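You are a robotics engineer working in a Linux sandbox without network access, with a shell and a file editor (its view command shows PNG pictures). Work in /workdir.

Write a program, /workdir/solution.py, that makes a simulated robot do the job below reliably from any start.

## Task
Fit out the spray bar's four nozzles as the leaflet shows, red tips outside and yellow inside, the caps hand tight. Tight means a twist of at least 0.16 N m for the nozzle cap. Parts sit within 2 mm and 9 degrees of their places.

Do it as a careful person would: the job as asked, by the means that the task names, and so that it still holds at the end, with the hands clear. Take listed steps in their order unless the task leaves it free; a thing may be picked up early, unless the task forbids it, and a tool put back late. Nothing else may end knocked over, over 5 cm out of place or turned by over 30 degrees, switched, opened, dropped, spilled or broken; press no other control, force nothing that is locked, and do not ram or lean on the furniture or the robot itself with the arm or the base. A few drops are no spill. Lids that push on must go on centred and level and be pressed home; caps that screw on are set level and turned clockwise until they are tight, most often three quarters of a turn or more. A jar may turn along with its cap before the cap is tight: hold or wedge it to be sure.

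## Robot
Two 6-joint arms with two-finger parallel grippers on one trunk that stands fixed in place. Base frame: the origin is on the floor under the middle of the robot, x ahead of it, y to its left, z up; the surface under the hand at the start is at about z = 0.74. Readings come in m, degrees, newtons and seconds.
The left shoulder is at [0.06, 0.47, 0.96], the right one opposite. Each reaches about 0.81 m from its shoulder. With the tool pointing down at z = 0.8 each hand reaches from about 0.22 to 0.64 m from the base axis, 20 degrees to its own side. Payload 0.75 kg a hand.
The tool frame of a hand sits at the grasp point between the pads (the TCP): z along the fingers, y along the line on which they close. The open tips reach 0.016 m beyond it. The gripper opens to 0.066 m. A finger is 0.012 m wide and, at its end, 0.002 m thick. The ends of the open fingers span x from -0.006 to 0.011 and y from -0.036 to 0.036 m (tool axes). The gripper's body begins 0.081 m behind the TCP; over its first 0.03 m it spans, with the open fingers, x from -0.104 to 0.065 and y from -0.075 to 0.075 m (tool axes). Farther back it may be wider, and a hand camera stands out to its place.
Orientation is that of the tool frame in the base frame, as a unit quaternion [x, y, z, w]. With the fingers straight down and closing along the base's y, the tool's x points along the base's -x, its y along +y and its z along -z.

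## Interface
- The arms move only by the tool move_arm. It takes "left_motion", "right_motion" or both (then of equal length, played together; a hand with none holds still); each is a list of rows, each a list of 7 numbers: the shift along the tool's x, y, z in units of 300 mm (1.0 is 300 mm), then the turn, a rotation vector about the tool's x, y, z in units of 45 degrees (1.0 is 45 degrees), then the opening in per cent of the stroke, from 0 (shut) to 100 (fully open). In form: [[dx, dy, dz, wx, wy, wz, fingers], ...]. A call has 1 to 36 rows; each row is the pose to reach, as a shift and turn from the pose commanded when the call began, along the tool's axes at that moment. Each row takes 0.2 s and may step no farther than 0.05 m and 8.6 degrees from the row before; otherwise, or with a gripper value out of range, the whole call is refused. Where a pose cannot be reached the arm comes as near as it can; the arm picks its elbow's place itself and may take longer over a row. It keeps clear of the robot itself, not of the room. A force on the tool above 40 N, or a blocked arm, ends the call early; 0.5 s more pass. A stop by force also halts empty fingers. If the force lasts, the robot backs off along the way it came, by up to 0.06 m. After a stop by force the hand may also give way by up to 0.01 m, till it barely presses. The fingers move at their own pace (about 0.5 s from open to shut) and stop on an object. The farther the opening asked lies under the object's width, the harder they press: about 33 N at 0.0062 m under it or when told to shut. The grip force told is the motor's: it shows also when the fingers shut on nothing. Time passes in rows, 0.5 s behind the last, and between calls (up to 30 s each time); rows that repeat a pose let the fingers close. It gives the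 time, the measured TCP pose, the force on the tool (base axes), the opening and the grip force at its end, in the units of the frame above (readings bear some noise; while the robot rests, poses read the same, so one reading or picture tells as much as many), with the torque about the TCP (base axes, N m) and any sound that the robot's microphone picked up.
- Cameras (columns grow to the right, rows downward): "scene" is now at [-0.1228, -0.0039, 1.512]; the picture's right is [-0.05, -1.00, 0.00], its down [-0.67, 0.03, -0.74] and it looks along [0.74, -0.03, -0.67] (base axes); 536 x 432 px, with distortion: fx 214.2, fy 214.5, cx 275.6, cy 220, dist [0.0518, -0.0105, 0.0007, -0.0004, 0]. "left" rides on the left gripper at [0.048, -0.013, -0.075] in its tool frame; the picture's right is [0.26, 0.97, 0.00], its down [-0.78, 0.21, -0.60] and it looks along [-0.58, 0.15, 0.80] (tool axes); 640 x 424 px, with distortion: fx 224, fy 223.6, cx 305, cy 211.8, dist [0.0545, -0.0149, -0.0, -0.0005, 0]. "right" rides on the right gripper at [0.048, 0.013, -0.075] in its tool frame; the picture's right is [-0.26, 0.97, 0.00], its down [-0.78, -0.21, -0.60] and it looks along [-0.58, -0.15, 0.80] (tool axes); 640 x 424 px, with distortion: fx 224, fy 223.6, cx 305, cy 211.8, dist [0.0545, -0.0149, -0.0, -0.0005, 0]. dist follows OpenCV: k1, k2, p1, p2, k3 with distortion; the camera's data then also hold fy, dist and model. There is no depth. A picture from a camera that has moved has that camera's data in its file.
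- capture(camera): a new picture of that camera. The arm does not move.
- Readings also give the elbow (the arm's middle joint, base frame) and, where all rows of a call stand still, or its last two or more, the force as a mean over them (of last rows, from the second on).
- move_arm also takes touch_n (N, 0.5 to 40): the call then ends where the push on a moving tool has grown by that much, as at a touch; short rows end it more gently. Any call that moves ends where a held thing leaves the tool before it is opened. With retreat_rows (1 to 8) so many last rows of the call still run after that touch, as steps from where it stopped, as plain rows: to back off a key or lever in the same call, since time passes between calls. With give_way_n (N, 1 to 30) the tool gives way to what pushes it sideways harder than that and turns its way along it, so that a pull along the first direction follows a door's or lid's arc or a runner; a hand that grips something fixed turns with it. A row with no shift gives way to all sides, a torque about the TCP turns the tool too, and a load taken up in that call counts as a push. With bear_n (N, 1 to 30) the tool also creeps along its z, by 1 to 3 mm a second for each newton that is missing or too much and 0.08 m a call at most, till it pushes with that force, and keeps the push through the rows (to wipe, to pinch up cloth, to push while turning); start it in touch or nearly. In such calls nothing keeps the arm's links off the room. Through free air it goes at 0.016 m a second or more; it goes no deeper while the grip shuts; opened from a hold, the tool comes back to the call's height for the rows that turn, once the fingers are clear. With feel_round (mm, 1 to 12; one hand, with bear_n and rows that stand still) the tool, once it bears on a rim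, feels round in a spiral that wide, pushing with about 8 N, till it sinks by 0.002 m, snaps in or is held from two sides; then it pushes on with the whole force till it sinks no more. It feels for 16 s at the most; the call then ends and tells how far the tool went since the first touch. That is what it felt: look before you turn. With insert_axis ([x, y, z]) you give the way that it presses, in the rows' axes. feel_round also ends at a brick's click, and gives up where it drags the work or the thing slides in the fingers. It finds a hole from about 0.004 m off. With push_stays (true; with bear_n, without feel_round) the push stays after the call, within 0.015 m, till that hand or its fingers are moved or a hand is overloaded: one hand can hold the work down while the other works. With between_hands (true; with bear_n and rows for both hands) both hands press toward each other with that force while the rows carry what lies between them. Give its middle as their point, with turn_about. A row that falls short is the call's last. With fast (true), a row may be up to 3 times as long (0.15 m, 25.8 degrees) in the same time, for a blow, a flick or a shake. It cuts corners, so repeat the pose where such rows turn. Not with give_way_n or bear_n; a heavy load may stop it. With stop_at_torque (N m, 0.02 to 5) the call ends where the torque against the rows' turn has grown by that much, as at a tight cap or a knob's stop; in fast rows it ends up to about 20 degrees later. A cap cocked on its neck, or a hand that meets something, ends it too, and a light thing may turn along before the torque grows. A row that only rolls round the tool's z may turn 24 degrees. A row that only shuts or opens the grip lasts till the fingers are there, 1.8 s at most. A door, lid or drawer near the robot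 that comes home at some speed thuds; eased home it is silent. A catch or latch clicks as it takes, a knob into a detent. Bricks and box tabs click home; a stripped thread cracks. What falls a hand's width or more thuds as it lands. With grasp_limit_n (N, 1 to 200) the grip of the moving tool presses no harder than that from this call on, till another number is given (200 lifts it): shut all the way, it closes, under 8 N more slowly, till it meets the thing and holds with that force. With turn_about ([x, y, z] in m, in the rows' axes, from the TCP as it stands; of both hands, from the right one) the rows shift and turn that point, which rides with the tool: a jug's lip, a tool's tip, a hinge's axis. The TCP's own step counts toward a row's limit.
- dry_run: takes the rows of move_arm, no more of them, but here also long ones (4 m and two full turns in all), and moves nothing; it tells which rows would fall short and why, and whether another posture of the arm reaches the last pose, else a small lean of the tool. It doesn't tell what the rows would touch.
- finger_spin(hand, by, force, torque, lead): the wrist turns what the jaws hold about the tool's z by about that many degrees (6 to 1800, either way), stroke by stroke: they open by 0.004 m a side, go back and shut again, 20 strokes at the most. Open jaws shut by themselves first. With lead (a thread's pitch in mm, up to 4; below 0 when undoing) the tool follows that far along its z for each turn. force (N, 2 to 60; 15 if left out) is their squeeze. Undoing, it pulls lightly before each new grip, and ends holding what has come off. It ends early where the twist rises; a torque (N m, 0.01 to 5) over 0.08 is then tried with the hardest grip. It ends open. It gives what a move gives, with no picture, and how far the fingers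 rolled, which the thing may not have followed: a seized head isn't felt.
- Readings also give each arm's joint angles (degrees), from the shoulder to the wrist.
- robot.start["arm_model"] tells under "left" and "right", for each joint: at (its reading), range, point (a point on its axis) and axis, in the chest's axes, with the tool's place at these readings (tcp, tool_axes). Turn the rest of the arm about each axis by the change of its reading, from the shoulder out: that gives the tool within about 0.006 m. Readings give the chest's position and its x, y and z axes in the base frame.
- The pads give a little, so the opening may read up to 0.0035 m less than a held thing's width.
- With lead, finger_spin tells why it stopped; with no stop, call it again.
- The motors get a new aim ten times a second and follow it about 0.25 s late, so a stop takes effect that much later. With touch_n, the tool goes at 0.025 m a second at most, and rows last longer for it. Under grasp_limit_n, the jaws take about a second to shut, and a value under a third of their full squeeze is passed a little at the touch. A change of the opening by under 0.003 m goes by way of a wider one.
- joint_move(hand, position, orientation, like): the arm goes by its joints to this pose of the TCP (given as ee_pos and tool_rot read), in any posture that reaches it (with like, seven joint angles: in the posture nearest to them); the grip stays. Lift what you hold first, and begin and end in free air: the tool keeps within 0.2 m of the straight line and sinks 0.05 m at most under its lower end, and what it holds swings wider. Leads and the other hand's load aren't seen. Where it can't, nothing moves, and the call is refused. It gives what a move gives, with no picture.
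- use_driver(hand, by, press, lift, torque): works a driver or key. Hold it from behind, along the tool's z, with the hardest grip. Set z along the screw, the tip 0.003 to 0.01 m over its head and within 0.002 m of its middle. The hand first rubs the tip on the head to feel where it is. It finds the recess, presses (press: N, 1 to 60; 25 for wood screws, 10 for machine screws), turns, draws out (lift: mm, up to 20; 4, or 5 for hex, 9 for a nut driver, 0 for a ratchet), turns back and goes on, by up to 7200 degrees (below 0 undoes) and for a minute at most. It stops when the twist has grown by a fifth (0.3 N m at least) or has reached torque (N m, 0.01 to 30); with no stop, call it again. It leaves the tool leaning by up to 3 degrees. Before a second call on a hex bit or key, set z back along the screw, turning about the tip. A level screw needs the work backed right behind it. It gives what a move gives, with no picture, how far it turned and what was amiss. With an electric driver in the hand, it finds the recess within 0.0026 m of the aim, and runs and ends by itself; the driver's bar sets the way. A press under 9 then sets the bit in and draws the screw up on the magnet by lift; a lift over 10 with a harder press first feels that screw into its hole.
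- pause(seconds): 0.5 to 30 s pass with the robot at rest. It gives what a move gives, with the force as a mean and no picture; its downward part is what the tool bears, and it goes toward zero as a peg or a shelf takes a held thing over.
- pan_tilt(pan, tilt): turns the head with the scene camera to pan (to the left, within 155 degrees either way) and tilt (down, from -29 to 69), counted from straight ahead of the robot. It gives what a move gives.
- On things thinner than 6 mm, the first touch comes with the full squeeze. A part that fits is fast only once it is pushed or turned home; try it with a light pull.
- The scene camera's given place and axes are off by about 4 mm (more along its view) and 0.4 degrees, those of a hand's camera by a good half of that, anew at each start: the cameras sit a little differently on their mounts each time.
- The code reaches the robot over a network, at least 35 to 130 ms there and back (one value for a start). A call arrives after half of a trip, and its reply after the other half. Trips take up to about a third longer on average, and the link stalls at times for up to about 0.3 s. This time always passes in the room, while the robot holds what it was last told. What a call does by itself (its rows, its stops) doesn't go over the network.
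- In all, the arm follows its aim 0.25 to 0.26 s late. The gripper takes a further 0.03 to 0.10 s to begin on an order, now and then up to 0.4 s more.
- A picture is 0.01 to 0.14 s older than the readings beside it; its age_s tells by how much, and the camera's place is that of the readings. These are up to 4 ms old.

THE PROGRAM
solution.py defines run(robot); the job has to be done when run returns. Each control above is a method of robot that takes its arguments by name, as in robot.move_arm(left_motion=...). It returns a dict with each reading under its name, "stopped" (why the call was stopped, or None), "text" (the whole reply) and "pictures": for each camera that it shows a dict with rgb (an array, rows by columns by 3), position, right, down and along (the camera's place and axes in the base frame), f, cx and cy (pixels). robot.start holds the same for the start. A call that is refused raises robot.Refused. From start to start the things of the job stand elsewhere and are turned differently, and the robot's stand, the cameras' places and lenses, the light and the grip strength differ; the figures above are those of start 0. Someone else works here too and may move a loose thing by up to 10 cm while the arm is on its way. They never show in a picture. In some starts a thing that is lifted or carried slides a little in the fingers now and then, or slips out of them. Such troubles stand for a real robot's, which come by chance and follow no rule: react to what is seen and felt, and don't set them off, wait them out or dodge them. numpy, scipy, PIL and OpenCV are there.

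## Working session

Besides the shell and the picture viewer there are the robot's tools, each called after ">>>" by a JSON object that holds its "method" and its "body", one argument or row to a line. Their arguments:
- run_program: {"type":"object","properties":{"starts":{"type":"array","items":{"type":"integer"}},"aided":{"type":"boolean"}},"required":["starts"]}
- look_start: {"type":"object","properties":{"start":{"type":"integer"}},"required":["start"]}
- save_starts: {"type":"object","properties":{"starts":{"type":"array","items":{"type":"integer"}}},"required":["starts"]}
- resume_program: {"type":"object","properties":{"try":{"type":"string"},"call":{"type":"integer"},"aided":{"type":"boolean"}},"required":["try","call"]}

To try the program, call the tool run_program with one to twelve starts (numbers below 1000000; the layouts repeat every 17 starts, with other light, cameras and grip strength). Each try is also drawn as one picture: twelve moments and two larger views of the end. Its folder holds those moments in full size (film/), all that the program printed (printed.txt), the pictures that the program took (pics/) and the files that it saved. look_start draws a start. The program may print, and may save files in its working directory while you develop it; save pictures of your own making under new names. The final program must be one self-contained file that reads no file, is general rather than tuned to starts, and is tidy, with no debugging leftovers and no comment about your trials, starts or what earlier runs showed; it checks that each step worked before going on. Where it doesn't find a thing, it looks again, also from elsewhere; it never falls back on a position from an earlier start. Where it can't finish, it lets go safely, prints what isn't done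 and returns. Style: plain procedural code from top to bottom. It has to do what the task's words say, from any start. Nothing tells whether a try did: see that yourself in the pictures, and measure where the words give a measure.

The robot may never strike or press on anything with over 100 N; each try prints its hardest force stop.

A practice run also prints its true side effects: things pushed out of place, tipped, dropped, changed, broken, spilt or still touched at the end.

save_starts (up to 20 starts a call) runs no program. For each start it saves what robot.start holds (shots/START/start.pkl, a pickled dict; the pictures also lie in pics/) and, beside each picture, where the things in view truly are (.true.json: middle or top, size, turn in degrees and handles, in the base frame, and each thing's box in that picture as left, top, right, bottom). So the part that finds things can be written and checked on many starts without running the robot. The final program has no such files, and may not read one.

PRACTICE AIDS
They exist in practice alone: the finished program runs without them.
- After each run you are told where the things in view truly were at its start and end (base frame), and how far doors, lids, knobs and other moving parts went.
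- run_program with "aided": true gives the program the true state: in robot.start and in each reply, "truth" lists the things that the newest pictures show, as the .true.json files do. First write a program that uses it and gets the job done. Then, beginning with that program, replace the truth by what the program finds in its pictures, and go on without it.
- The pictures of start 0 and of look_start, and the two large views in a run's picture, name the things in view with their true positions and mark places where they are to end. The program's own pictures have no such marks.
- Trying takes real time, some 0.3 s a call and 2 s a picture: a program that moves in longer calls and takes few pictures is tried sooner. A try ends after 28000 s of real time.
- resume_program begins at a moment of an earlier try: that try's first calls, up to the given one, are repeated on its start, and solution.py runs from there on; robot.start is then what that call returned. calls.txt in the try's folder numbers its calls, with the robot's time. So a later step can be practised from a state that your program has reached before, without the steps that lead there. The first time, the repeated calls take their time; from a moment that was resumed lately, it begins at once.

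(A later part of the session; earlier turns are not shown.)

>>> {"method": "run_program", "body": {
  "starts": [7,9,11,12],
  "aided": true
}}

```text
start 7: the program ran to its end; ended at 1539 s after 667 calls; force stops 0; side effects: none; picture: runs/025_start7/film.png
truly, at the start (base frame, m): nozzle strainer middle [0.48, 0.346, 0.752], turned 98.0 degrees; swirl core middle [0.42, 0.011, 0.758], turned 33.0 degrees; red spray tip middle [0.37, -0.09, 0.761], turned 18.0 degrees; nozzle strainer middle [0.371, 0.149, 0.766], turned 126.0 degrees; swirl core middle [0.501, 0.035, 0.758], turned 12.0 degrees; nozzle strainer middle [0.398, 0.309, 0.766], turned 160.0 degrees; swirl core middle [0.544, 0.326, 0.758], turned -88.0 degrees; yellow spray tip middle [0.384, -0.026, 0.761], turned -114.0 degrees; nozzle strainer middle [0.532, 0.193, 0.766], turned 164.0 degrees; swirl core middle [0.338, 0.232, 0.744], turned 26.0 degrees; red spray tip middle [0.375, 0.085, 0.761], turned 48.0 degrees; nozzle cap middle [0.515, -0.334, 0.749], turned -174.0 degrees; nozzle cap middle [0.579, -0.209, 0.763], turned -114.0 degrees; nozzle cap middle [0.435, -0.059, 0.763], turned -154.0 degrees; nozzle cap middle [0.418, -0.286, 0.763], turned 91.0 degrees; blue spray tip middle [0.49, -0.05, 0.761], turned -90.0 degrees
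truly, at the end (base frame, m): swirl core middle [0.42, 0.011, 0.758], turned 33.0 degrees; yellow spray tip middle [0.384, -0.026, 0.761], turned -114.0 degrees; nozzle cap middle [0.515, -0.334, 0.749], turned -174.0 degrees; nozzle cap middle [0.579, -0.209, 0.763], turned -114.0 degrees; nozzle cap middle [0.435, -0.059, 0.763], turned -154.0 degrees; nozzle cap middle [0.418, -0.286, 0.763], turned 91.0 degrees; spark plug packet middle [0.48, -0.475, 0.75], turned -6.0 degrees; service kit box left front ear middle [0.426, -0.58, 0.741], turned to -0.0 degrees (shut 90.0, open 0.0); service kit box left side middle [0.514, -0.58, 0.741], turned to 0.0 degrees (shut 90.0, open 0.0); service kit box inner wall middle [0.375, -0.7, 0.741], turned to -0.0 degrees (shut 90.0, open 0.0); service kit box wall top middle [0.401, -0.7, 0.741], turned to -0.0 degrees (shut 90.0, open 0.0); service kit box front wall middle [0.428, -0.7, 0.741], turned to -0.0 degrees (shut 90.0, open 0.0); fuel filter packet middle [0.6, -0.475, 0.75], turned -85.0 degrees; service kit box left back ear middle [0.598, -0.58, 0.741], turned to 0.0 degrees (shut 90.0, open 0.0); service kit box middle [0.514, -0.7, 0.741], turned -90.0 degrees; service kit box back wall middle [0.599, -0.7, 0.741], turned to -0.0 degrees (shut 90.0, open 0.0)
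truly, parts that move: service kit box left front ear turns from 90 (shut) to 0 (open) degrees: -0 at the start, -0 to -0 on the way, -0 at the end; service kit box left side turns from 90 (shut) to 0 (open) degrees: 0 at the start, 0 to 0 on the way, 0 at the end; service kit box inner wall turns from 90 (shut) to 0 (open) degrees: -0 at the start, -0 to -0 on the way, -0 at the end; service kit box wall top turns from 90 (shut) to 0 (open) degrees: -0 at the start, -0 to -0 on the way, -0 at the end; service kit box left back ear turns from 90 (shut) to 0 (open) degrees: 0 at the start, 0 to 0 on the way, 0 at the end; service kit box left lid wing turns from 90 (shut) to 0 (open) degrees: 0 at the start, 0 to 0 on the way, 0 at the end; service kit box front wall turns from 90 (shut) to 0 (open) degrees: -0 at the start, -0 to -0 on the way, -0 at the end; service kit box back wall turns from 90 (shut) to 0 (open) degrees: -0 at the start, -0 to -0 on the way, -0 at the end
Looking again, as the fingers did not get down to a core.
Looking again, as the left arm was stopped: stopped in row 3 (left hand): the arm was blocked; the commanded pose is now the measured one.
Looking again, as a core is not where it was.
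Looking again, as the fingers did not get down to a core.
Looking again, as a core is not where it was.
Looking again, as a core is not where it was.
Looking again, as a core is not where it was.
Looking again, as a core is not where it was.

start 9: the program ran to its end; ended at 2200 s after 1040 calls; force stops 0; side effects: none; picture: runs/025_start9/film.png
truly, at the start (base frame, m): nozzle strainer middle [0.56, 0.312, 0.766], turned 176.0 degrees; swirl core middle [0.421, 0.008, 0.758], turned -156.0 degrees; red spray tip middle [0.404, 0.043, 0.761], turned 95.0 degrees; nozzle strainer middle [0.38, 0.09, 0.766], turned 145.0 degrees; swirl core middle [0.532, 0.176, 0.758], turned 107.0 degrees; yellow spray tip middle [0.384, -0.364, 0.748], turned -60.0 degrees; nozzle strainer middle [0.344, 0.111, 0.752], turned -12.0 degrees; swirl core middle [0.414, -0.038, 0.758], turned 107.0 degrees; yellow spray tip middle [0.383, -0.264, 0.761], turned 5.0 degrees; nozzle strainer middle [0.455, 0.312, 0.766], turned 142.0 degrees; swirl core middle [0.367, 0.019, 0.758], turned -96.0 degrees; red spray tip middle [0.404, -0.086, 0.761], turned 50.0 degrees; nozzle cap middle [0.361, -0.061, 0.763], turned 162.0 degrees; nozzle cap middle [0.478, -0.361, 0.749], turned -2.0 degrees; nozzle cap middle [0.531, -0.28, 0.763], turned -160.0 degrees; nozzle cap middle [0.431, -0.281, 0.763], turned 165.0 degrees
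truly, at the end (base frame, m): nozzle cap middle [0.58, 0.145, 0.803], turned -169.0 degrees; nozzle cap middle [0.478, -0.361, 0.749], turned -2.0 degrees; nozzle cap middle [0.426, -0.002, 0.763], turned -75.0 degrees; nozzle cap middle [0.431, -0.281, 0.763], turned 165.0 degrees; spark plug packet middle [0.48, -0.475, 0.75], turned -6.0 degrees; service kit box left front ear middle [0.426, -0.58, 0.741], turned to -0.0 degrees (shut 90.0, open 0.0); service kit box left side middle [0.513, -0.58, 0.741], turned to 0.0 degrees (shut 90.0, open 0.0); service kit box inner wall middle [0.375, -0.7, 0.741], turned to -0.0 degrees (shut 90.0, open 0.0); service kit box wall top middle [0.401, -0.7, 0.741], turned to -0.0 degrees (shut 90.0, open 0.0); service kit box front wall middle [0.428, -0.7, 0.741], turned to -0.0 degrees (shut 90.0, open 0.0); fuel filter packet middle [0.6, -0.475, 0.75], turned -85.0 degrees; blue spray tip middle [0.49, -0.234, 0.761], turned -90.0 degrees; service kit box left back ear middle [0.598, -0.58, 0.741], turned to 0.0 degrees (shut 90.0, open 0.0); service kit box middle [0.513, -0.7, 0.741], turned -90.0 degrees; service kit box back wall middle [0.599, -0.7, 0.741], turned to -0.0 degrees (shut 90.0, open 0.0); service kit box right front ear middle [0.426, -0.82, 0.741], turned to -0.0 degrees (shut 90.0, open 0.0)
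truly, parts that move: service kit box left front ear turns from 90 (shut) to 0 (open) degrees: -0 at the start, -0 to -0 on the way, -0 at the end; service kit box left side turns from 90 (shut) to 0 (open) degrees: 0 at the start, 0 to 0 on the way, 0 at the end; service kit box inner wall turns from 90 (shut) to 0 (open) degrees: -0 at the start, -0 to -0 on the way, -0 at the end; service kit box wall top turns from 90 (shut) to 0 (open) degrees: -0 at the start, -0 to -0 on the way, -0 at the end; service kit box front wall turns from 90 (shut) to 0 (open) degrees: -0 at the start, -0 to -0 on the way, -0 at the end; service kit box left back ear turns from 90 (shut) to 0 (open) degrees: 0 at the start, 0 to 0 on the way, 0 at the end; service kit box back wall turns from 90 (shut) to 0 (open) degrees: -0 at the start, -0 to -0 on the way, -0 at the end; service kit box right front ear turns from 90 (shut) to 0 (open) degrees: -0 at the start, -0 to -0 on the way, -0 at the end
Looking again, as a yellow is not where it was.
Looking again, as the fingers did not get down to a cap.
Looking again, as the fingers did not get down to a cap.
Looking again, as the fingers did not get down to a cap.
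Looking again, as the fingers did not get down to a cap.
Looking again, as the fingers did not get down to a cap.
Looking again, as the fingers did not get down to a cap.
Looking again, as the fingers did not get down to a cap.

start 11: the program ran to its end; ended at 1472 s after 723 calls; force stops 1, the hardest at 58 N; side effects: none; picture: runs/025_start11/film.png
truly, at the start (base frame, m): nozzle strainer middle [0.47, 0.207, 0.766], turned 119.0 degrees; swirl core middle [0.501, 0.345, 0.758], turned -122.0 degrees; red spray tip middle [0.37, 0.147, 0.761], turned -38.0 degrees; nozzle strainer middle [0.364, 0.244, 0.766], turned -54.0 degrees; swirl core middle [0.409, 0.064, 0.758], turned 145.0 degrees; yellow spray tip middle [0.513, -0.251, 0.761], turned -95.0 degrees; nozzle strainer middle [0.534, 0.289, 0.766], turned 146.0 degrees; swirl core middle [0.376, -0.092, 0.758], turned -147.0 degrees; yellow spray tip middle [0.347, 0.204, 0.748], turned 71.0 degrees; nozzle strainer middle [0.434, 0.268, 0.766], turned 143.0 degrees; swirl core middle [0.434, 0.345, 0.758], turned -84.0 degrees; red spray tip middle [0.532, -0.204, 0.761], turned 14.0 degrees; nozzle cap middle [0.434, -0.247, 0.763], turned 134.0 degrees; nozzle cap middle [0.497, 0.085, 0.763], turned 10.0 degrees; nozzle cap middle [0.368, -0.036, 0.763], turned 47.0 degrees; nozzle cap middle [0.481, -0.054, 0.763], turned 151.0 degrees
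truly, at the end (base frame, m): nozzle cap middle [0.434, -0.247, 0.763], turned 134.0 degrees; nozzle cap middle [0.497, 0.085, 0.763], turned 10.0 degrees; nozzle cap middle [0.368, -0.036, 0.763], turned 47.0 degrees; nozzle cap middle [0.481, -0.054, 0.763], turned 151.0 degrees; service kit box left front ear middle [0.426, -0.53, 0.741], turned to -0.0 degrees (shut 90.0, open 0.0); spark plug packet middle [0.48, -0.425, 0.75], turned -6.0 degrees; service kit box inner wall middle [0.375, -0.65, 0.741], turned to -0.0 degrees (shut 90.0, open 0.0); service kit box wall top middle [0.401, -0.65, 0.741], turned to -0.0 degrees (shut 90.0, open 0.0); service kit box left side middle [0.513, -0.53, 0.741], turned to 0.0 degrees (shut 90.0, open 0.0); service kit box front wall middle [0.428, -0.65, 0.741], turned to -0.0 degrees (shut 90.0, open 0.0); service kit box middle [0.513, -0.65, 0.741], turned -90.0 degrees; fuel filter packet middle [0.6, -0.425, 0.75], turned -85.0 degrees; service kit box left back ear middle [0.598, -0.53, 0.741], turned to 0.0 degrees (shut 90.0, open 0.0); service kit box right front ear middle [0.426, -0.77, 0.741], turned to -0.0 degrees (shut 90.0, open 0.0); service kit box back wall middle [0.599, -0.65, 0.741], turned to -0.0 degrees (shut 90.0, open 0.0); blue spray tip middle [0.49, -0.184, 0.761], turned -90.0 degrees
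truly, parts that move: service kit box left front ear turns from 90 (shut) to 0 (open) degrees: -0 at the start, -0 to -0 on the way, -0 at the end; service kit box inner wall turns from 90 (shut) to 0 (open) degrees: -0 at the start, -0 to -0 on the way, -0 at the end; service kit box wall top turns from 90 (shut) to 0 (open) degrees: -0 at the start, -0 to -0 on the way, -0 at the end; service kit box left side turns from 90 (shut) to 0 (open) degrees: 0 at the start, 0 to 0 on the way, 0 at the end; service kit box front wall turns from 90 (shut) to 0 (open) degrees: -0 at the start, -0 to -0 on the way, -0 at the end; service kit box left back ear turns from 90 (shut) to 0 (open) degrees: 0 at the start, 0 to 0 on the way, 0 at the end; service kit box left lid wing turns from 90 (shut) to 0 (open) degrees: 0 at the start, 0 to 0 on the way, 0 at the end; service kit box right front ear turns from 90 (shut) to 0 (open) degrees: -0 at the start, -0 to -0 on the way, -0 at the end
Looking again, as the fingers did not get down to a yellow.
Looking again, as the fingers did not get down to a yellow.
Looking again, as a yellow is not where it was.
Looking again, as a yellow is not where it was.
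Looking again, as the left arm was stopped: stopped in row 10 (left hand): the arm was blocked; the commanded pose is now the measured one.
Looking again, as the left arm was stopped: stopped in row 2 (left hand): the force on the tool passed its limit at 58 N (the readings are from after the stop); the commanded pose is now the measured one.
Looking again, as the fingers did not get down to a yellow.
Looking again, as a yellow is not where it was.

start 12: the program ran to its end; ended at 1668 s after 815 calls; force stops 0; side effects: none; picture: runs/025_start12/film.png
truly, at the start (base frame, m): nozzle strainer middle [0.433, 0.165, 0.766], turned 62.0 degrees; swirl core middle [0.261, -0.166, 0.758], turned 124.0 degrees; red spray tip middle [0.264, -0.364, 0.748], turned -162.0 degrees; nozzle strainer middle [0.425, -0.002, 0.766], turned -32.0 degrees; swirl core middle [0.379, 0.35, 0.744], turned 1.0 degrees; nozzle strainer middle [0.354, 0.311, 0.766], turned -93.0 degrees; swirl core middle [0.292, 0.044, 0.758], turned -136.0 degrees; yellow spray tip middle [0.338, -0.226, 0.761], turned -174.0 degrees; nozzle strainer middle [0.48, 0.257, 0.766], turned 116.0 degrees; swirl core middle [0.369, 0.15, 0.758], turned -96.0 degrees; red spray tip middle [0.428, 0.052, 0.761], turned 171.0 degrees; nozzle cap middle [0.292, -0.036, 0.763], turned 89.0 degrees; nozzle cap middle [0.271, -0.243, 0.763], turned 103.0 degrees; nozzle cap middle [0.328, -0.359, 0.749], turned 149.0 degrees; nozzle cap middle [0.322, -0.093, 0.763], turned 75.0 degrees; blue spray tip middle [0.39, -0.05, 0.761], turned -90.0 degrees
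truly, at the end (base frame, m): swirl core middle [0.261, -0.166, 0.758], turned 124.0 degrees; red spray tip middle [0.264, -0.364, 0.748], turned -162.0 degrees; swirl core middle [0.292, 0.044, 0.758], turned -136.0 degrees; yellow spray tip middle [0.338, -0.226, 0.761], turned -174.0 degrees; swirl core middle [0.329, 0.181, 0.758], turned 131.0 degrees; red spray tip middle [0.428, 0.052, 0.761], turned 171.0 degrees; nozzle cap middle [0.292, -0.036, 0.763], turned 89.0 degrees; nozzle cap middle [0.271, -0.243, 0.763], turned 103.0 degrees; nozzle cap middle [0.328, -0.359, 0.749], turned 149.0 degrees; nozzle cap middle [0.322, -0.093, 0.763], turned 75.0 degrees; spark plug packet middle [0.38, -0.475, 0.75], turned -6.0 degrees; service kit box left front ear middle [0.326, -0.58, 0.741], turned to -0.0 degrees (shut 90.0, open 0.0); service kit box left side middle [0.414, -0.58, 0.741], turned to 0.0 degrees (shut 90.0, open 0.0); fuel filter packet middle [0.5, -0.475, 0.75], turned -85.0 degrees; service kit box left back ear middle [0.498, -0.58, 0.741], turned to 0.0 degrees (shut 90.0, open 0.0); service kit box front wall middle [0.328, -0.7, 0.741], turned to -0.0 degrees (shut 90.0, open 0.0)
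truly, parts that move: service kit box left front ear turns from 90 (shut) to 0 (open) degrees: -0 at the start, -0 to -0 on the way, -0 at the end; service kit box left side turns from 90 (shut) to 0 (open) degrees: 0 at the start, 0 to 0 on the way, 0 at the end; service kit box left back ear turns from 90 (shut) to 0 (open) degrees: 0 at the start, 0 to 0 on the way, 0 at the end; service kit box front wall turns from 90 (shut) to 0 (open) degrees: -0 at the start, -0 to -0 on the way, -0 at the end
Looking again, as a core is not where it was.
Looking again, as the left arm was stopped: stopped in row 9 (left hand): the held thing left the tool; the commanded pose is now the measured one.
Looking again, as the fingers did not get down to a core.
Looking again, as the fingers did not get down to a core.
Looking again, as the fingers did not get down to a core.
Looking again, as the fingers did not get down to a core.
Looking again, as the fingers did not get down to a core.
Looking again, as the fingers did not get down to a core.
Looking again, as the fingers did not get down to a core.
```

```bash
cd /workdir; awk 'NR%8==0' /tmp/mem.txt | head -20; cat > nt.sh <<'EOF'
#!/bin/bash
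# nt.sh run fromstep tostep [grep -v pattern]
awk -v a=$2 -v b=$3 '/^STEP/{s=$2} s>=a&&s<=b' /workdir/runs/*$1/notes.txt | grep -v "^board\|^fingers\|^calib${4:+\\|$4}" | sed 's/  */ /g; s/\[ /[/g; s/ \]/]/g; s/str [0-9,-]*,78[45] t[0-9] y[-0-9]*;//; s/\(\.[0-9]\)[0-9]\([] ]\)/\1\2/g' | cut -c1-170
EOF
chmod +x nt.sh; ./nt.sh 025_start9 4 12 "neck\|top \|refit" | head -150
```

```text
13:08:02 738 1.37 152628 python3.13 151532 python3.13
13:12:02 788 0.63 168200 python3.13 162348 python3.13
13:16:02 846 0.86 193532 python3.13 171924 python3.13
13:20:03 874 0.95 193472 python3.13 189068 python3.13
13:24:03 823 1.44 207524 python3.13 201760 python3.13
13:28:03 481 0.39 200412 python3.13 15540 python3.13
13:32:03 515 0.18 212508 python3.13 15564 python3.13
STEP 4 core 0 call 170 time 329.5
 direct 12.0
 touch 0.94
 pick left core 24 32 err [0.2 0.3 -0.6] 3 T:cor 532,176,758 t0 y107
 closed 13.8 [0.3 0.5 -0.7]
 in hand 62 0.7 [-0.0 -0.0 1.4] turn 2.4 T:cor 579,147,830 t8 y60
 in hand 63 0.7 [0.6 0.0 0.4] turn -2.0 T:cor 580,144,815 t8 y60
 down core 0 [1.9 0.4 -3.1] left 1.5 64 T:cor 583,145,809 t8 y60
 down core 1.0 [0.3 -0.3 -4.1] left 0.5 65 T:cor 581,144,808 t9 y60
 open 66 T:cor 580,145,800 t0 y58
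 after 67 T:cor 580,145,800 t0 y58
STEP 5 core 1 call 195 time 370.9
 direct 12.0
 touch 0.94
 pick left core 348 32 err [0.0 -0.1 -0.0] 3 T:cor 367,19,758 t0 y-96
 closed 13.8 [-0.5 -0.9 0.]
 in hand 70 0.7 [0.0 0.0 1.0] turn 3.8 T:cor 582,57,830 t8 y-101
 in hand 71 0.8 [0.2 0.1 0.2] turn 3.4 T:cor 580,56,821 t9 y-101
 down core 0 [0.5 -0.3 -4.2] left 0.7 72 T:cor 581,55,808 t9 y-101
 open 73 T:cor 580,55,800 t0 y-102
 after 74 T:cor 580,55,800 t0 y-102
STEP 6 core 2 call 217 time 397.6
 direct 11.7
 touch 1.55
 pick right core 108 37 err [-0.3 0.3 -0.9] 1 T:cor 421,8,758 t0 y-156
 closed 13.8 [0.3 0.5 0.3]
 in hand 77 0.7 [0.8 -0.1 0.4] turn 4.6 T:cor 580,-34,828 t8 y127;str 580,-35,784 t0 y-75
 in hand 78 0.7 [1.4 -0.1 -0.5] turn 8.6 T:cor 579,-34,821 t8 y127;str 580,-35,784 t0 y-75
 down core 0 [2.1 -0.8 -3.9] left 2.1 79 T:cor 582,-35,808 t14 y127;str 581,-35,784 t2 y-74
 down core 1.0 [1.7 0.1 -4.6] left 1.5 80 T:cor 581,-34,807 t11 y128;str 581,-34,784 t0 y-74
 open 81 T:cor 580,-34,800 t0 y129;str 581,-34,784 t0 y-74
 after 82 T:cor 580,-34,800 t0 y129;str 581,-34,784 t0 y-74
STEP 7 core 3 call 244 time 450.7
 direct 12.0
 touch 0.58
 pick right core 348 32 err [0.2 -1.1 -0.8] 1 T:cor 414,-38,758 t0 y106
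 closed 13.8 [1.0 0.8 0.1]
 in hand 85 0.7 [2.3 -0.0 0.7] turn 2.6 T:cor 580,-123,831 t8 y152
 in hand 86 0.6 [1.5 -0.0 1.5] turn -1.8 T:cor 580,-125,819 t9 y152
 down core 0 [0.6 -0.5 -4.8] left 0.9 87 T:cor 581,-124,808 t11 y152
 open 88 T:cor 580,-125,800 t0 y151
 after 89 T:cor 580,-125,800 t0 y151
STEP 8 red 0 call 266 time 487.4
 direct 12.0
 pick left red 348 32 err [-0.1 -0.9 -0.9] 1 T:red 404,43,761 t0 y95
 closed 10.2 [-0.4 -1.1 -0.1]
 in hand 92 0.8 [0.4 0.0 -1.0] turn -4.8 T:red 582,147,833 t9 y90
 in hand 93 0.8 [0.1 0.0 -0.3] turn -4.3 T:red 582,146,825 t9 y90
 down red 0 [0.6 0.2 -3.9] left 1.0 94 T:red 582,145,812 t10 y90
 open 95 T:red 580,146,811 t0 y90;cor 581,145,800 t0 y58
 after 96 T:red 580,146,811 t0 y90;cor 581,145,800 t0 y58
STEP 9 yellow 1 call 293 time 526.5
 direct -inf
 indirect 11.88
 pick right yellow 348 30 err [1.0 0.2 0.1] 3 T:yel 383,-264,761 t0 y5
 closed 9.9 [1.3 0.8 0.8]
 in hand 99 0.6 [0.9 -0.1 -0.6] turn -5.7 T:yel 411,9,774 t1 y91
 set down [410.3 8.2 761.5] tilt 6.7 gap -0.7 [0. -0.2 -0.4]
 direct 12.0
 -0.2 0.1 0. 8.6 -11.2 0.3] 0.7 0.52
parts red 0.9 t1 blu 0.9 t1 blu 0.8 t2 yel 0.9 t1 yel 0.8 t1 cap 0.6 t2 cap 0.6 t1 cap 0.6 t0 cap 0.7 t1 str 0.4 t96
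call 384
 direct 12.0
 pick left yellow 336 32 err [-0.2 -0.8 -0.7] 1 T:yel 507,19,761 t0 y90
 closed 9.9 [0.7 -0.3 -0.8]
 in hand 133 0.7 [2.3 0.0 -0.0] turn -2.9 T:yel 579,55,832 t8 y60
 in hand 134 0.7 [2.4 -0.0 -0.2] turn -4.3 T:yel 582,54,822 t7 y60
 down yellow 0 [2.1 1.8 0.0] left 5.0 135 T:yel 584,54,816 t8 y60
 down yellow 1.0 [0.3 0.6 -4.3] left 0.6 136 T:yel 582,55,813 t5 y58
 open 137 T:yel 580,55,812 t0 y59
 after 138 T:yel 580,54,811 t0 y58;str 580,55,784 t0 y179
STEP 10 yellow 2 call 409 time 780.8
 direct 11.7
 pick right yellow 312 37 err [-0.2 -0.7 -0.6] 2 T:yel 384,-364,748 t0 y-60
 closed 10.2 [-0.9 -0.8 -0.6]
 in hand 141 0.7 [0.1 -0.0 -1.5] turn -2.6 T:cor 580,-36,800 t0 y129;yel 582,-35,834 t8 y13
 in hand 142 0.7 [0.2 -0.0 -1.6] turn -3.1 T:cor 580,-36,800 t0 y129;yel 581,-36,820 t9 y13
 down yellow 0 [4.1 -0.6 1.7] left 6.7 143 T:cor 583,-36,801 t4 y129;yel 585,-33,817 t9 y12
 down yellow 1.0 [1.2 -0.0 -4.7] left 0.2 144 T:cor 582,-35,800 t5 y129;yel 583,-34,812 t5 y9
 open 145 T:cor 580,-35,800 t0 y128;yel 581,-35,811 t0 y9
 after 146 T:cor 580,-35,800 t0 y128;yel 581,-35,811 t0 y9
STEP 11 red 3 call 436 time 823.2
 direct 12.0
 pick right red 348 32 err [-0.1 -0.9 0.1] 1 T:red 404,-86,761 t0 y50
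 closed 10.2 [-0.4 -1.3 -1.8]
 in hand 149 0.7 [0.5 -0.1 -0.1] turn -3.2 T:red 581,-124,833 t8 y112
 in hand 150 0.7 [0.8 -0.1 -0.4] turn -3.4 T:red 581,-125,824 t8 y112
 down red 0 [1.6 -0.6 -3.0] left 1.9 151 T:red 583,-124,813 t7 y112
 down red 1.0 [1.6 -0.9 -3.5] left 1.4 152 T:red 583,-124,812 t7 y112
 open 153 T:red 580,-125,811 t0 y115
 after 154 T:red 580,-125,811 t0 y115
STEP 12 cap 0 call 457 time 859.1
 direct 12.0
 pick left cap 276 32 err [-0.0 -0.5 -0.6] 3 T:cap 361,-61,763 t0 y162
 closed 30.3 [-1.2 -0.5 0.1]
 in hand 157 0.7 [0.6 0.2 0.7] turn -1.6 T:red 580,145,811 t0 y90;cap 582,147,837 t1 y-170
 in hand 158 0.8 [0.6 0.1 0.7] turn -0.4 T:red 580,145,811 t0 y90;cap 580,146,825 t0 y-170
 down cap 0 [2.4 0.7 -5.3] left 4.6 159 T:red 580,145,811 t0 y90;cap 582,144,812 t12 y-168
 down cap 1.0 [2.2 0.7 -7.0] left 2.9 160 T:red 580,145,811 t2 y91;cap 581,144,811 t12 y-168
 down cap 1.8 [2.3 0.1 -7.6] left 2.3 161 T:red 580,145,811 t2 y91;cap 581,144,811 t13 y-166
 open 162 T:red 580,145,811 t0 y92;cap 580,145,808 t0 y-169
 after 163 T:red 580,145,811 t0 y92;cap 580,145,808 t0 y-169
 stroke -25 119 119 [-1.3 -1. -0.9] [1.2 1.7 -1.3] 29.4 [-0.15, -0.13, 0.0] [-9.9, 4.8, 1.8] 22.0
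 stroke -25 120 239 [0.6 -1.3 -0.6] [0.7 0.3 -1.2] 29.4 [-0.03, -0.11, 0.0] [-6.7, 2.4, 0.7] 23.1
 stroke -25 119 358 [-1.8 -0.9 -2.1] [0.9 1.7 -2.6] 29.1 [0.11, -0.16, 0.0] [-9.2, 3.8, -0.5] 22.6
 stroke -25 119 478 [-0.6 -1.2 -1.1] [1.0 0.9 -1.7] 29.4 [0.2, -0.08, 0.1] [-8.0, 4.2, 0.0] 23.1
 stroke -25 119 597 [-2.5 -1.6 -2.1] [1.0 2.4 -2.9] 29.1 [0.19, -0.06, 0.0] [-6.4, 2.9, 0.9] 22.6
 stroke -25 119 716 [-2.0 -1.3 -0.6] [1. 1.8 -1.6] 29.1 [-0.11, -0.11, 0.1] [-8.3, 5.9, 1.3] 23.0
 stroke -25 120 836 [0.3 -0.3 -0.1] [0.3 0.2 -0.5] 29.4 [0.03, -0.06, 0.0] [-9.0, 4.2, 1.2] 22.8
 stroke -25 119 955 [-1.9 -1.8 -0.7] [1.2 1.9 -1.3] 29.4 [0.11, 0.0, 0.0] [-10.6, 5.2, 3.6] 22.2
 stroke -25 119 1074 [-0.7 -1.4 0.1] [1.0 1.6 -0.4] 29.4 [0.0, -0.1, 0.0] [-9.3, 5.2, 2.2] 22.6
STOPPED 1043.6 stopped in row 9 (left hand): the torque grew by the amount asked; the commanded pose is now the measured one
 stroke -25 36 1111 [-1.0 -1.0 -2.6] [-2.4 0.2 -2.0] 29.7 [-0.1, -0.12, -0.2] [-5.5, 5.0, 0.3] 23.7
 stroke -25 120 1230 [5.9 -0.2 16.1] [5.5 -4.7 16.4] 9.6 [0.03, 0.03, 0.0] [-11.0, 5.1, 5.7] 22.6
 stroke -25 120 1350 [5.1 -0.3 14.7] [5.0 -3.4 14.6] 9.6 [-0.04, 0.06, 0.0] [-10.4, 5.5, 4.0] 22.1
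STOPPED 1086.3 stopped in row 20 (left hand): the held thing left the tool; the commanded pose is now the measured one
 stroke -25 89 1439 [6.2 1.2 16.6] [5.3 -9.6 12.8] 0.0 [0.02, 0.14, 0.0] [5.8, -3.6, 1.7] 26.3
 stroke -25 120 1559 [3.5 0.4 17.9] [2.5 -3.6 17.1] 9.6 [-0.04, 0.03, 0.1] [-10.5, 4.7, 3.3] 21.3
 tight 165 T:red 580,145,811 t0 y44;cap 580,145,803 t0 y-169
```

```bash
cd /workdir && sed -i 's/"^board/"^ [ -][-0-9]\\|^board/' nt.sh; for s in 7 11 12; do echo == $s; grep "^STEP" runs/025_start$s/notes.txt | tail -1; done; ./nt.sh 025_start7 4 7 "neck\|top \|in hand\|open\|after\|closed" | head -70
```

```text
== 7
STEP 5 core 1 call 196 time 378.1
== 11
STEP 9 yellow 1 call 295 time 534.7
== 12
STEP 5 core 1 call 257 time 486.7
STEP 4 core 0 call 170 time 329.8
 direct 12.0
 refit 58 0.8 [0.2 0.3 0.6]
 touch 1.37
 refit 59 0.8 [-0.3 0.1 0.]
 pick left core 300 32 err [-0.8 0.0 -0.7] 2 T:cor 544,326,758 t0 y-88
 down core 0 [1.5 -0.7 -2.7] left 1.0 62 T:cor 581,145,809 t10 y-35
STEP 5 core 1 call 196 time 378.1
 direct 9.23
 refit 65 0.7 [0.6 -0.1 0.7]
 touch 55.85
 refit 66 0.8 [0.0 -0.1 -0.]
STOPPED 455.0 stopped in row 3 (left hand): the arm was blocked; the commanded pose is now the measured one
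parts red 0.9 t0 red 0.8 t1 blu 0.9 t2 blu 0.9 t1 yel 0.8 t1 yel 0.9 t0 cor 0.7 t19 cor 0.7 t4 cor 0.7 t4 cap 0.7 t0 cap 0.6 t1 cap 0.6 t0 cap 0.7 t0
call 289
 direct 9.94
 refit 103 0.7 [1.1 -1.4 1.0]
 touch 48.26
 refit 104 0.0 [0. 0. 0.]
parts red 0.9 t0 red 0.8 t0 blu 0.9 t1 blu 0.9 t1 yel 0.9 t0 yel 0.9 t1 cor 0.8 t6 cor 0.8 t3 cor 0.6 t23 cap 0.7 t1 cap 0.7 t0 cap 0.6 t0 cap 0.7 t1
call 357
 inspect core [133, 134, 135, 136] 0.8 [327.5 233.5 743.7] tilt 25.6 [-0.2 -0.3 0.9] T:cor 338,232,744 t0 y26
 indirect -6.06
 refit 137 0.5 [-0.8 -1.0 -0.0]
 refit 138 0.5 [0.0 0.7 -0.1]
parts red 0.9 t0 red 0.9 t1 blu 0.9 t1 blu 0.9 t2 yel 0.9 t0 yel 0.9 t0 cor 0.7 t3 cor 0.8 t2 cor 0.7 t24 cap 0.7 t0 cap 0.6 t0 cap 0.7 t0 cap 0.6 t0 cap 0.4 t79
call 439
 inspect core [167, 168, 169, 170] 0.7 [327.3 234.0 743.8] tilt 6.9 [0.0 -0.1 0.9] T:cor 338,232,744 t0 y26
 direct 8.33
 refit 171 0.3 [-0.2 0.0 0.1]
 touch 48.82
 refit 172 0.0 [0. 0. 0.]
parts red 0.9 t0 red 0.9 t1 blu 0.9 t1 blu 0.9 t1 yel 0.9 t1 yel 0.9 t0 cor 0.7 t5 cor 0.8 t1 cor 0.6 t51 cap 0.7 t0 cap 0.6 t0 cap 0.7 t0 cap 0.7 t0
call 516
 inspect core [201, 202, 203, 204] 0.8 [327.6 233.4 743.9] tilt 2.4 [0.0 -0.0 1.] T:cor 338,232,744 t0 y26
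 direct 8.38
 refit 205 0.6 [0.5 0.3 0.0]
 touch 49.43
 refit 206 0.0 [0. 0. 0.]
parts red 0.9 t1 red 0.9 t1 blu 0.9 t1 blu 0.9 t1 yel 0.9 t1 yel 0.9 t0 cor 0.8 t8 cor 0.8 t3 cor 0.7 t12 cap 0.7 t0 cap 0.6 t0 cap 0.7 t0 cap 0.7 t1
call 593
 direct 10.19
 refit 235 0.7 [1.5 -0.6 0.9]
 touch 49.02
 refit 236 0.0 [0. 0. 0.]
parts red 0.9 t0 red 0.9 t1 blu 0.9 t1 blu 0.9 t1 yel 0.9 t1 yel 0.9 t0 cor 0.8 t5 cor 0.8 t1 cor 0.7 t16 cap 0.7 t0 cap 0.6 t0 cap 0.7 t0 cap 0.6 t1 cap 0.4 t80
call 661
 direct 10.33
 refit 265 0.6 [1.6 -0.9 0.9]
 touch 49.75
 refit 266 0.0 [0. 0. -0.]
```

```bash
cd /workdir && ./nt.sh 025_start11 9 9 "neck\|top \|in hand\|open\|after\|closed" | head -30; echo;  ./nt.sh 025_start12 4 7 "neck\|top \|open" | head -48
```

```text
STEP 9 yellow 1 call 295 time 534.7
 direct 7.81
 refit 99 0.6 [-1.1 -0.0 -0.7]
 refit 100 0.6 [0.0 0.3 -0.]
parts red 0.9 t1 blu 0.9 t1 blu 0.9 t1 yel 0.9 t2 yel 0.7 t0 cor 0.5 t48 cap 0.4 t68 cap 0.5 t0 cap 0.6 t0 cap 0.7 t0 cap 0.7 t0 cap 0.5 t99
call 371
 direct 8.91
 refit 129 0.7 [0.3 -0.3 -1.2]
 refit 130 0.8 [-0.0 -0.0 0.]
parts red 0.9 t0 blu 0.9 t1 blu 0.9 t1 yel 0.7 t2 yel 0.9 t2 yel 0.5 t153 cap 0.5 t1 cap 0.6 t1 cap 0.7 t0 cap 0.7 t0
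call 473
 direct 8.43
 refit 159 0.0 [0. 0. -0.4]
parts red 0.8 t0 blu 0.9 t1 blu 0.9 t1 yel 0.6 t1 yel 0.9 t2 cor 0.4 t82 cap 0.5 t91 cap 0.5 t83 cap 0.6 t1 cap 0.6 t1 cap 0.7 t1 cap 0.7 t0
call 556
 direct 11.27
 refit 188 0.0 [0. 0. -2.9]
STOPPED 1095.8 stopped in row 10 (left hand): the arm was blocked; the commanded pose is now the measured one
parts red 0.9 t0 blu 0.9 t2 blu 0.9 t1 yel 0.8 t2 yel 0.9 t3 cor 0.4 t79 cor 0.5 t80 cap 0.5 t91 cap 0.6 t1 cap 0.6 t0 cap 0.7 t0 cap 0.7 t0
call 637
 direct 8.17
 refit 220 0.6 [-0.9 0.0 -0.5]
 refit 221 0.7 [-0.1 0.3 0.]
parts red 0.9 t0 blu 0.9 t1 blu 0.7 t1 yel 0.7 t1 yel 0.9 t2 cor 0.5 t85 cap 0.5 t92 cap 0.6 t0 cap 0.7 t1 cap 0.6 t1 cap 0.7 t0
call 714
 direct 8.83
 refit 250 0.7 [-7.5 -3.6 1.2]
 refit 251 0.0 [0. 0. 0.]

STEP 4 core 0 call 163 time 303.1
 direct 12.0
 refit 60 0.0 [0. 0. 1.2]
parts red 0.9 t1 red 0.7 t3 blu 0.8 t2 blu 0.9 t2 yel 0.9 t0 yel 0.9 t0 cor 0.8 t2 cor 0.8 t7 cor 0.7 t3 cor 0.7 t23 cap 0.8 t1 cap 0.7 t0 cap 0.7 t0 cap 0.6 t1
call 234
 direct 12.0
 refit 91 0.8 [0.0 -0.7 0.2]
 touch 0.9
 refit 92 0.8 [-0.0 0.2 -0.]
 pick left core 240 32 err [-1.1 0.0 -1.] 2 T:cor 306,400,744 t0 y-2
 closed 13.8 [0.1 -0.1 0.1]
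 in hand 93 0.8 [0.8 0.0 0.0] turn 1.5 T:cor 478,144,831 t9 y33;str 480,145,784 t0 y-59
 in hand 94 0.7 [0.9 0.1 -0.0] turn 2.2 T:cor 481,146,822 t9 y33;str 480,145,784 t0 y-59
 down core 0 [0.5 0.5 -4.8] left 1.2 95 T:cor 481,145,808 t16 y30
 after 97 T:cor 480,145,800 t0 y29;str 480,145,784 t0 y-59
STEP 5 core 1 call 257 time 486.7
 direct 11.52
 refit 98 0.8 [0.0 0. 0.8]
 touch 0.96
 refit 99 0.8 [-0.0 -0.0 0.]
 pick left core 168 24 err [-0.8 0.2 0.5] 3 T:cor 369,150,758 t0 y-96
 closed 13.9 [0.7 -0.7 -0.3]
STOPPED 506.8 stopped in row 9 (left hand): the held thing left the tool; the commanded pose is now the measured one
parts red 0.9 t1 red 0.7 t4 blu 0.8 t3 blu 0.9 t1 yel 0.9 t0 yel 0.9 t0 cor 0.8 t3 cor 0.8 t7 cor 0.7 t10 cap 0.8 t0 cap 0.7 t0 cap 0.7 t0 cap 0.6 t1
call 336
 direct 12.0
 refit 130 0.9 [-0.0 -0.5 1.7]
 touch 1.55
 refit 131 0.9 [0.0 -0.1 -0.]
parts red 0.9 t1 red 0.6 t5 blu 0.8 t3 blu 0.9 t1 yel 0.9 t0 yel 0.9 t0 cor 0.8 t3 cor 0.8 t8 cor 0.7 t7 cap 0.7 t0 cap 0.7 t0 cap 0.7 t0 cap 0.7 t1
call 414
 direct 12.0
 refit 162 0.8 [-0.0 -0.4 1.9]
 touch 1.63
 refit 163 0.9 [0.0 -0.1 -0.]
parts red 0.9 t1 red 0.7 t3 blu 0.8 t2 blu 0.8 t2 yel 0.9 t0 yel 0.9 t0 cor 0.8 t4 cor 0.8 t6 cor 0.7 t16 cap 0.7 t1 cap 0.7 t1 cap 0.7 t0 cap 0.6 t1
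call 492
 direct 12.0
 refit 194 0.8 [0.0 -0.5 1.7]
 touch 1.37
 refit 195 0.8 [-0.0 -0.0 -0.]
parts red 0.8 t1 red 0.6 t4 blu 0.8 t2 blu 0.9 t2 yel 0.9 t0 yel 0.9 t0 cor 0.8 t3 cor 0.8 t4 cor 0.7 t13 cap 0.7 t1 cap 0.7 t0 cap 0.7 t1 cap 0.6 t0
call 570
 direct 12.0
 refit 226 0.9 [0.1 -0.3 1.6]
 touch 1.63
 refit 227 0.9 [-0.0 -0.1 -0.]
parts red 0.9 t0 red 0.7 t3 blu 0.8 t2 blu 0.9 t1 yel 0.9 t0 yel 0.9 t0 cor 0.8 t3 cor 0.8 t4 cor 0.7 t1 cap 0.7 t0 cap 0.7 t0 cap 0.7 t0 cap 0.6 t0
```

```bash
cd /workdir && ls && wc -l src/*.py
```

```text
build.sh
dev.py
ed.py
geo1.py
geo2.py
geo3.py
geo_fit.pkl
geo_views.pkl
kin.py
list.py
mont.py
nt.sh
old
pics
recal.py
runs
shots
solution.py
src
start0
t1.py
t10.py
t11.py
t2.py
t3.py
t4.py
t5.py
t6.py
t7.py
t8.py
t9.py
tips.py
v
x
   20 src/05_dev.py
  175 src/10_base.py
  100 src/20_shapes.py
   69 src/25_models.py
  146 src/30_edges.py
  160 src/40_motion.py
  164 src/50_looking.py
  162 src/60_finding.py
  163 src/70_planning.py
  246 src/80_handling.py
   84 src/90_job.py
 1489 total
```

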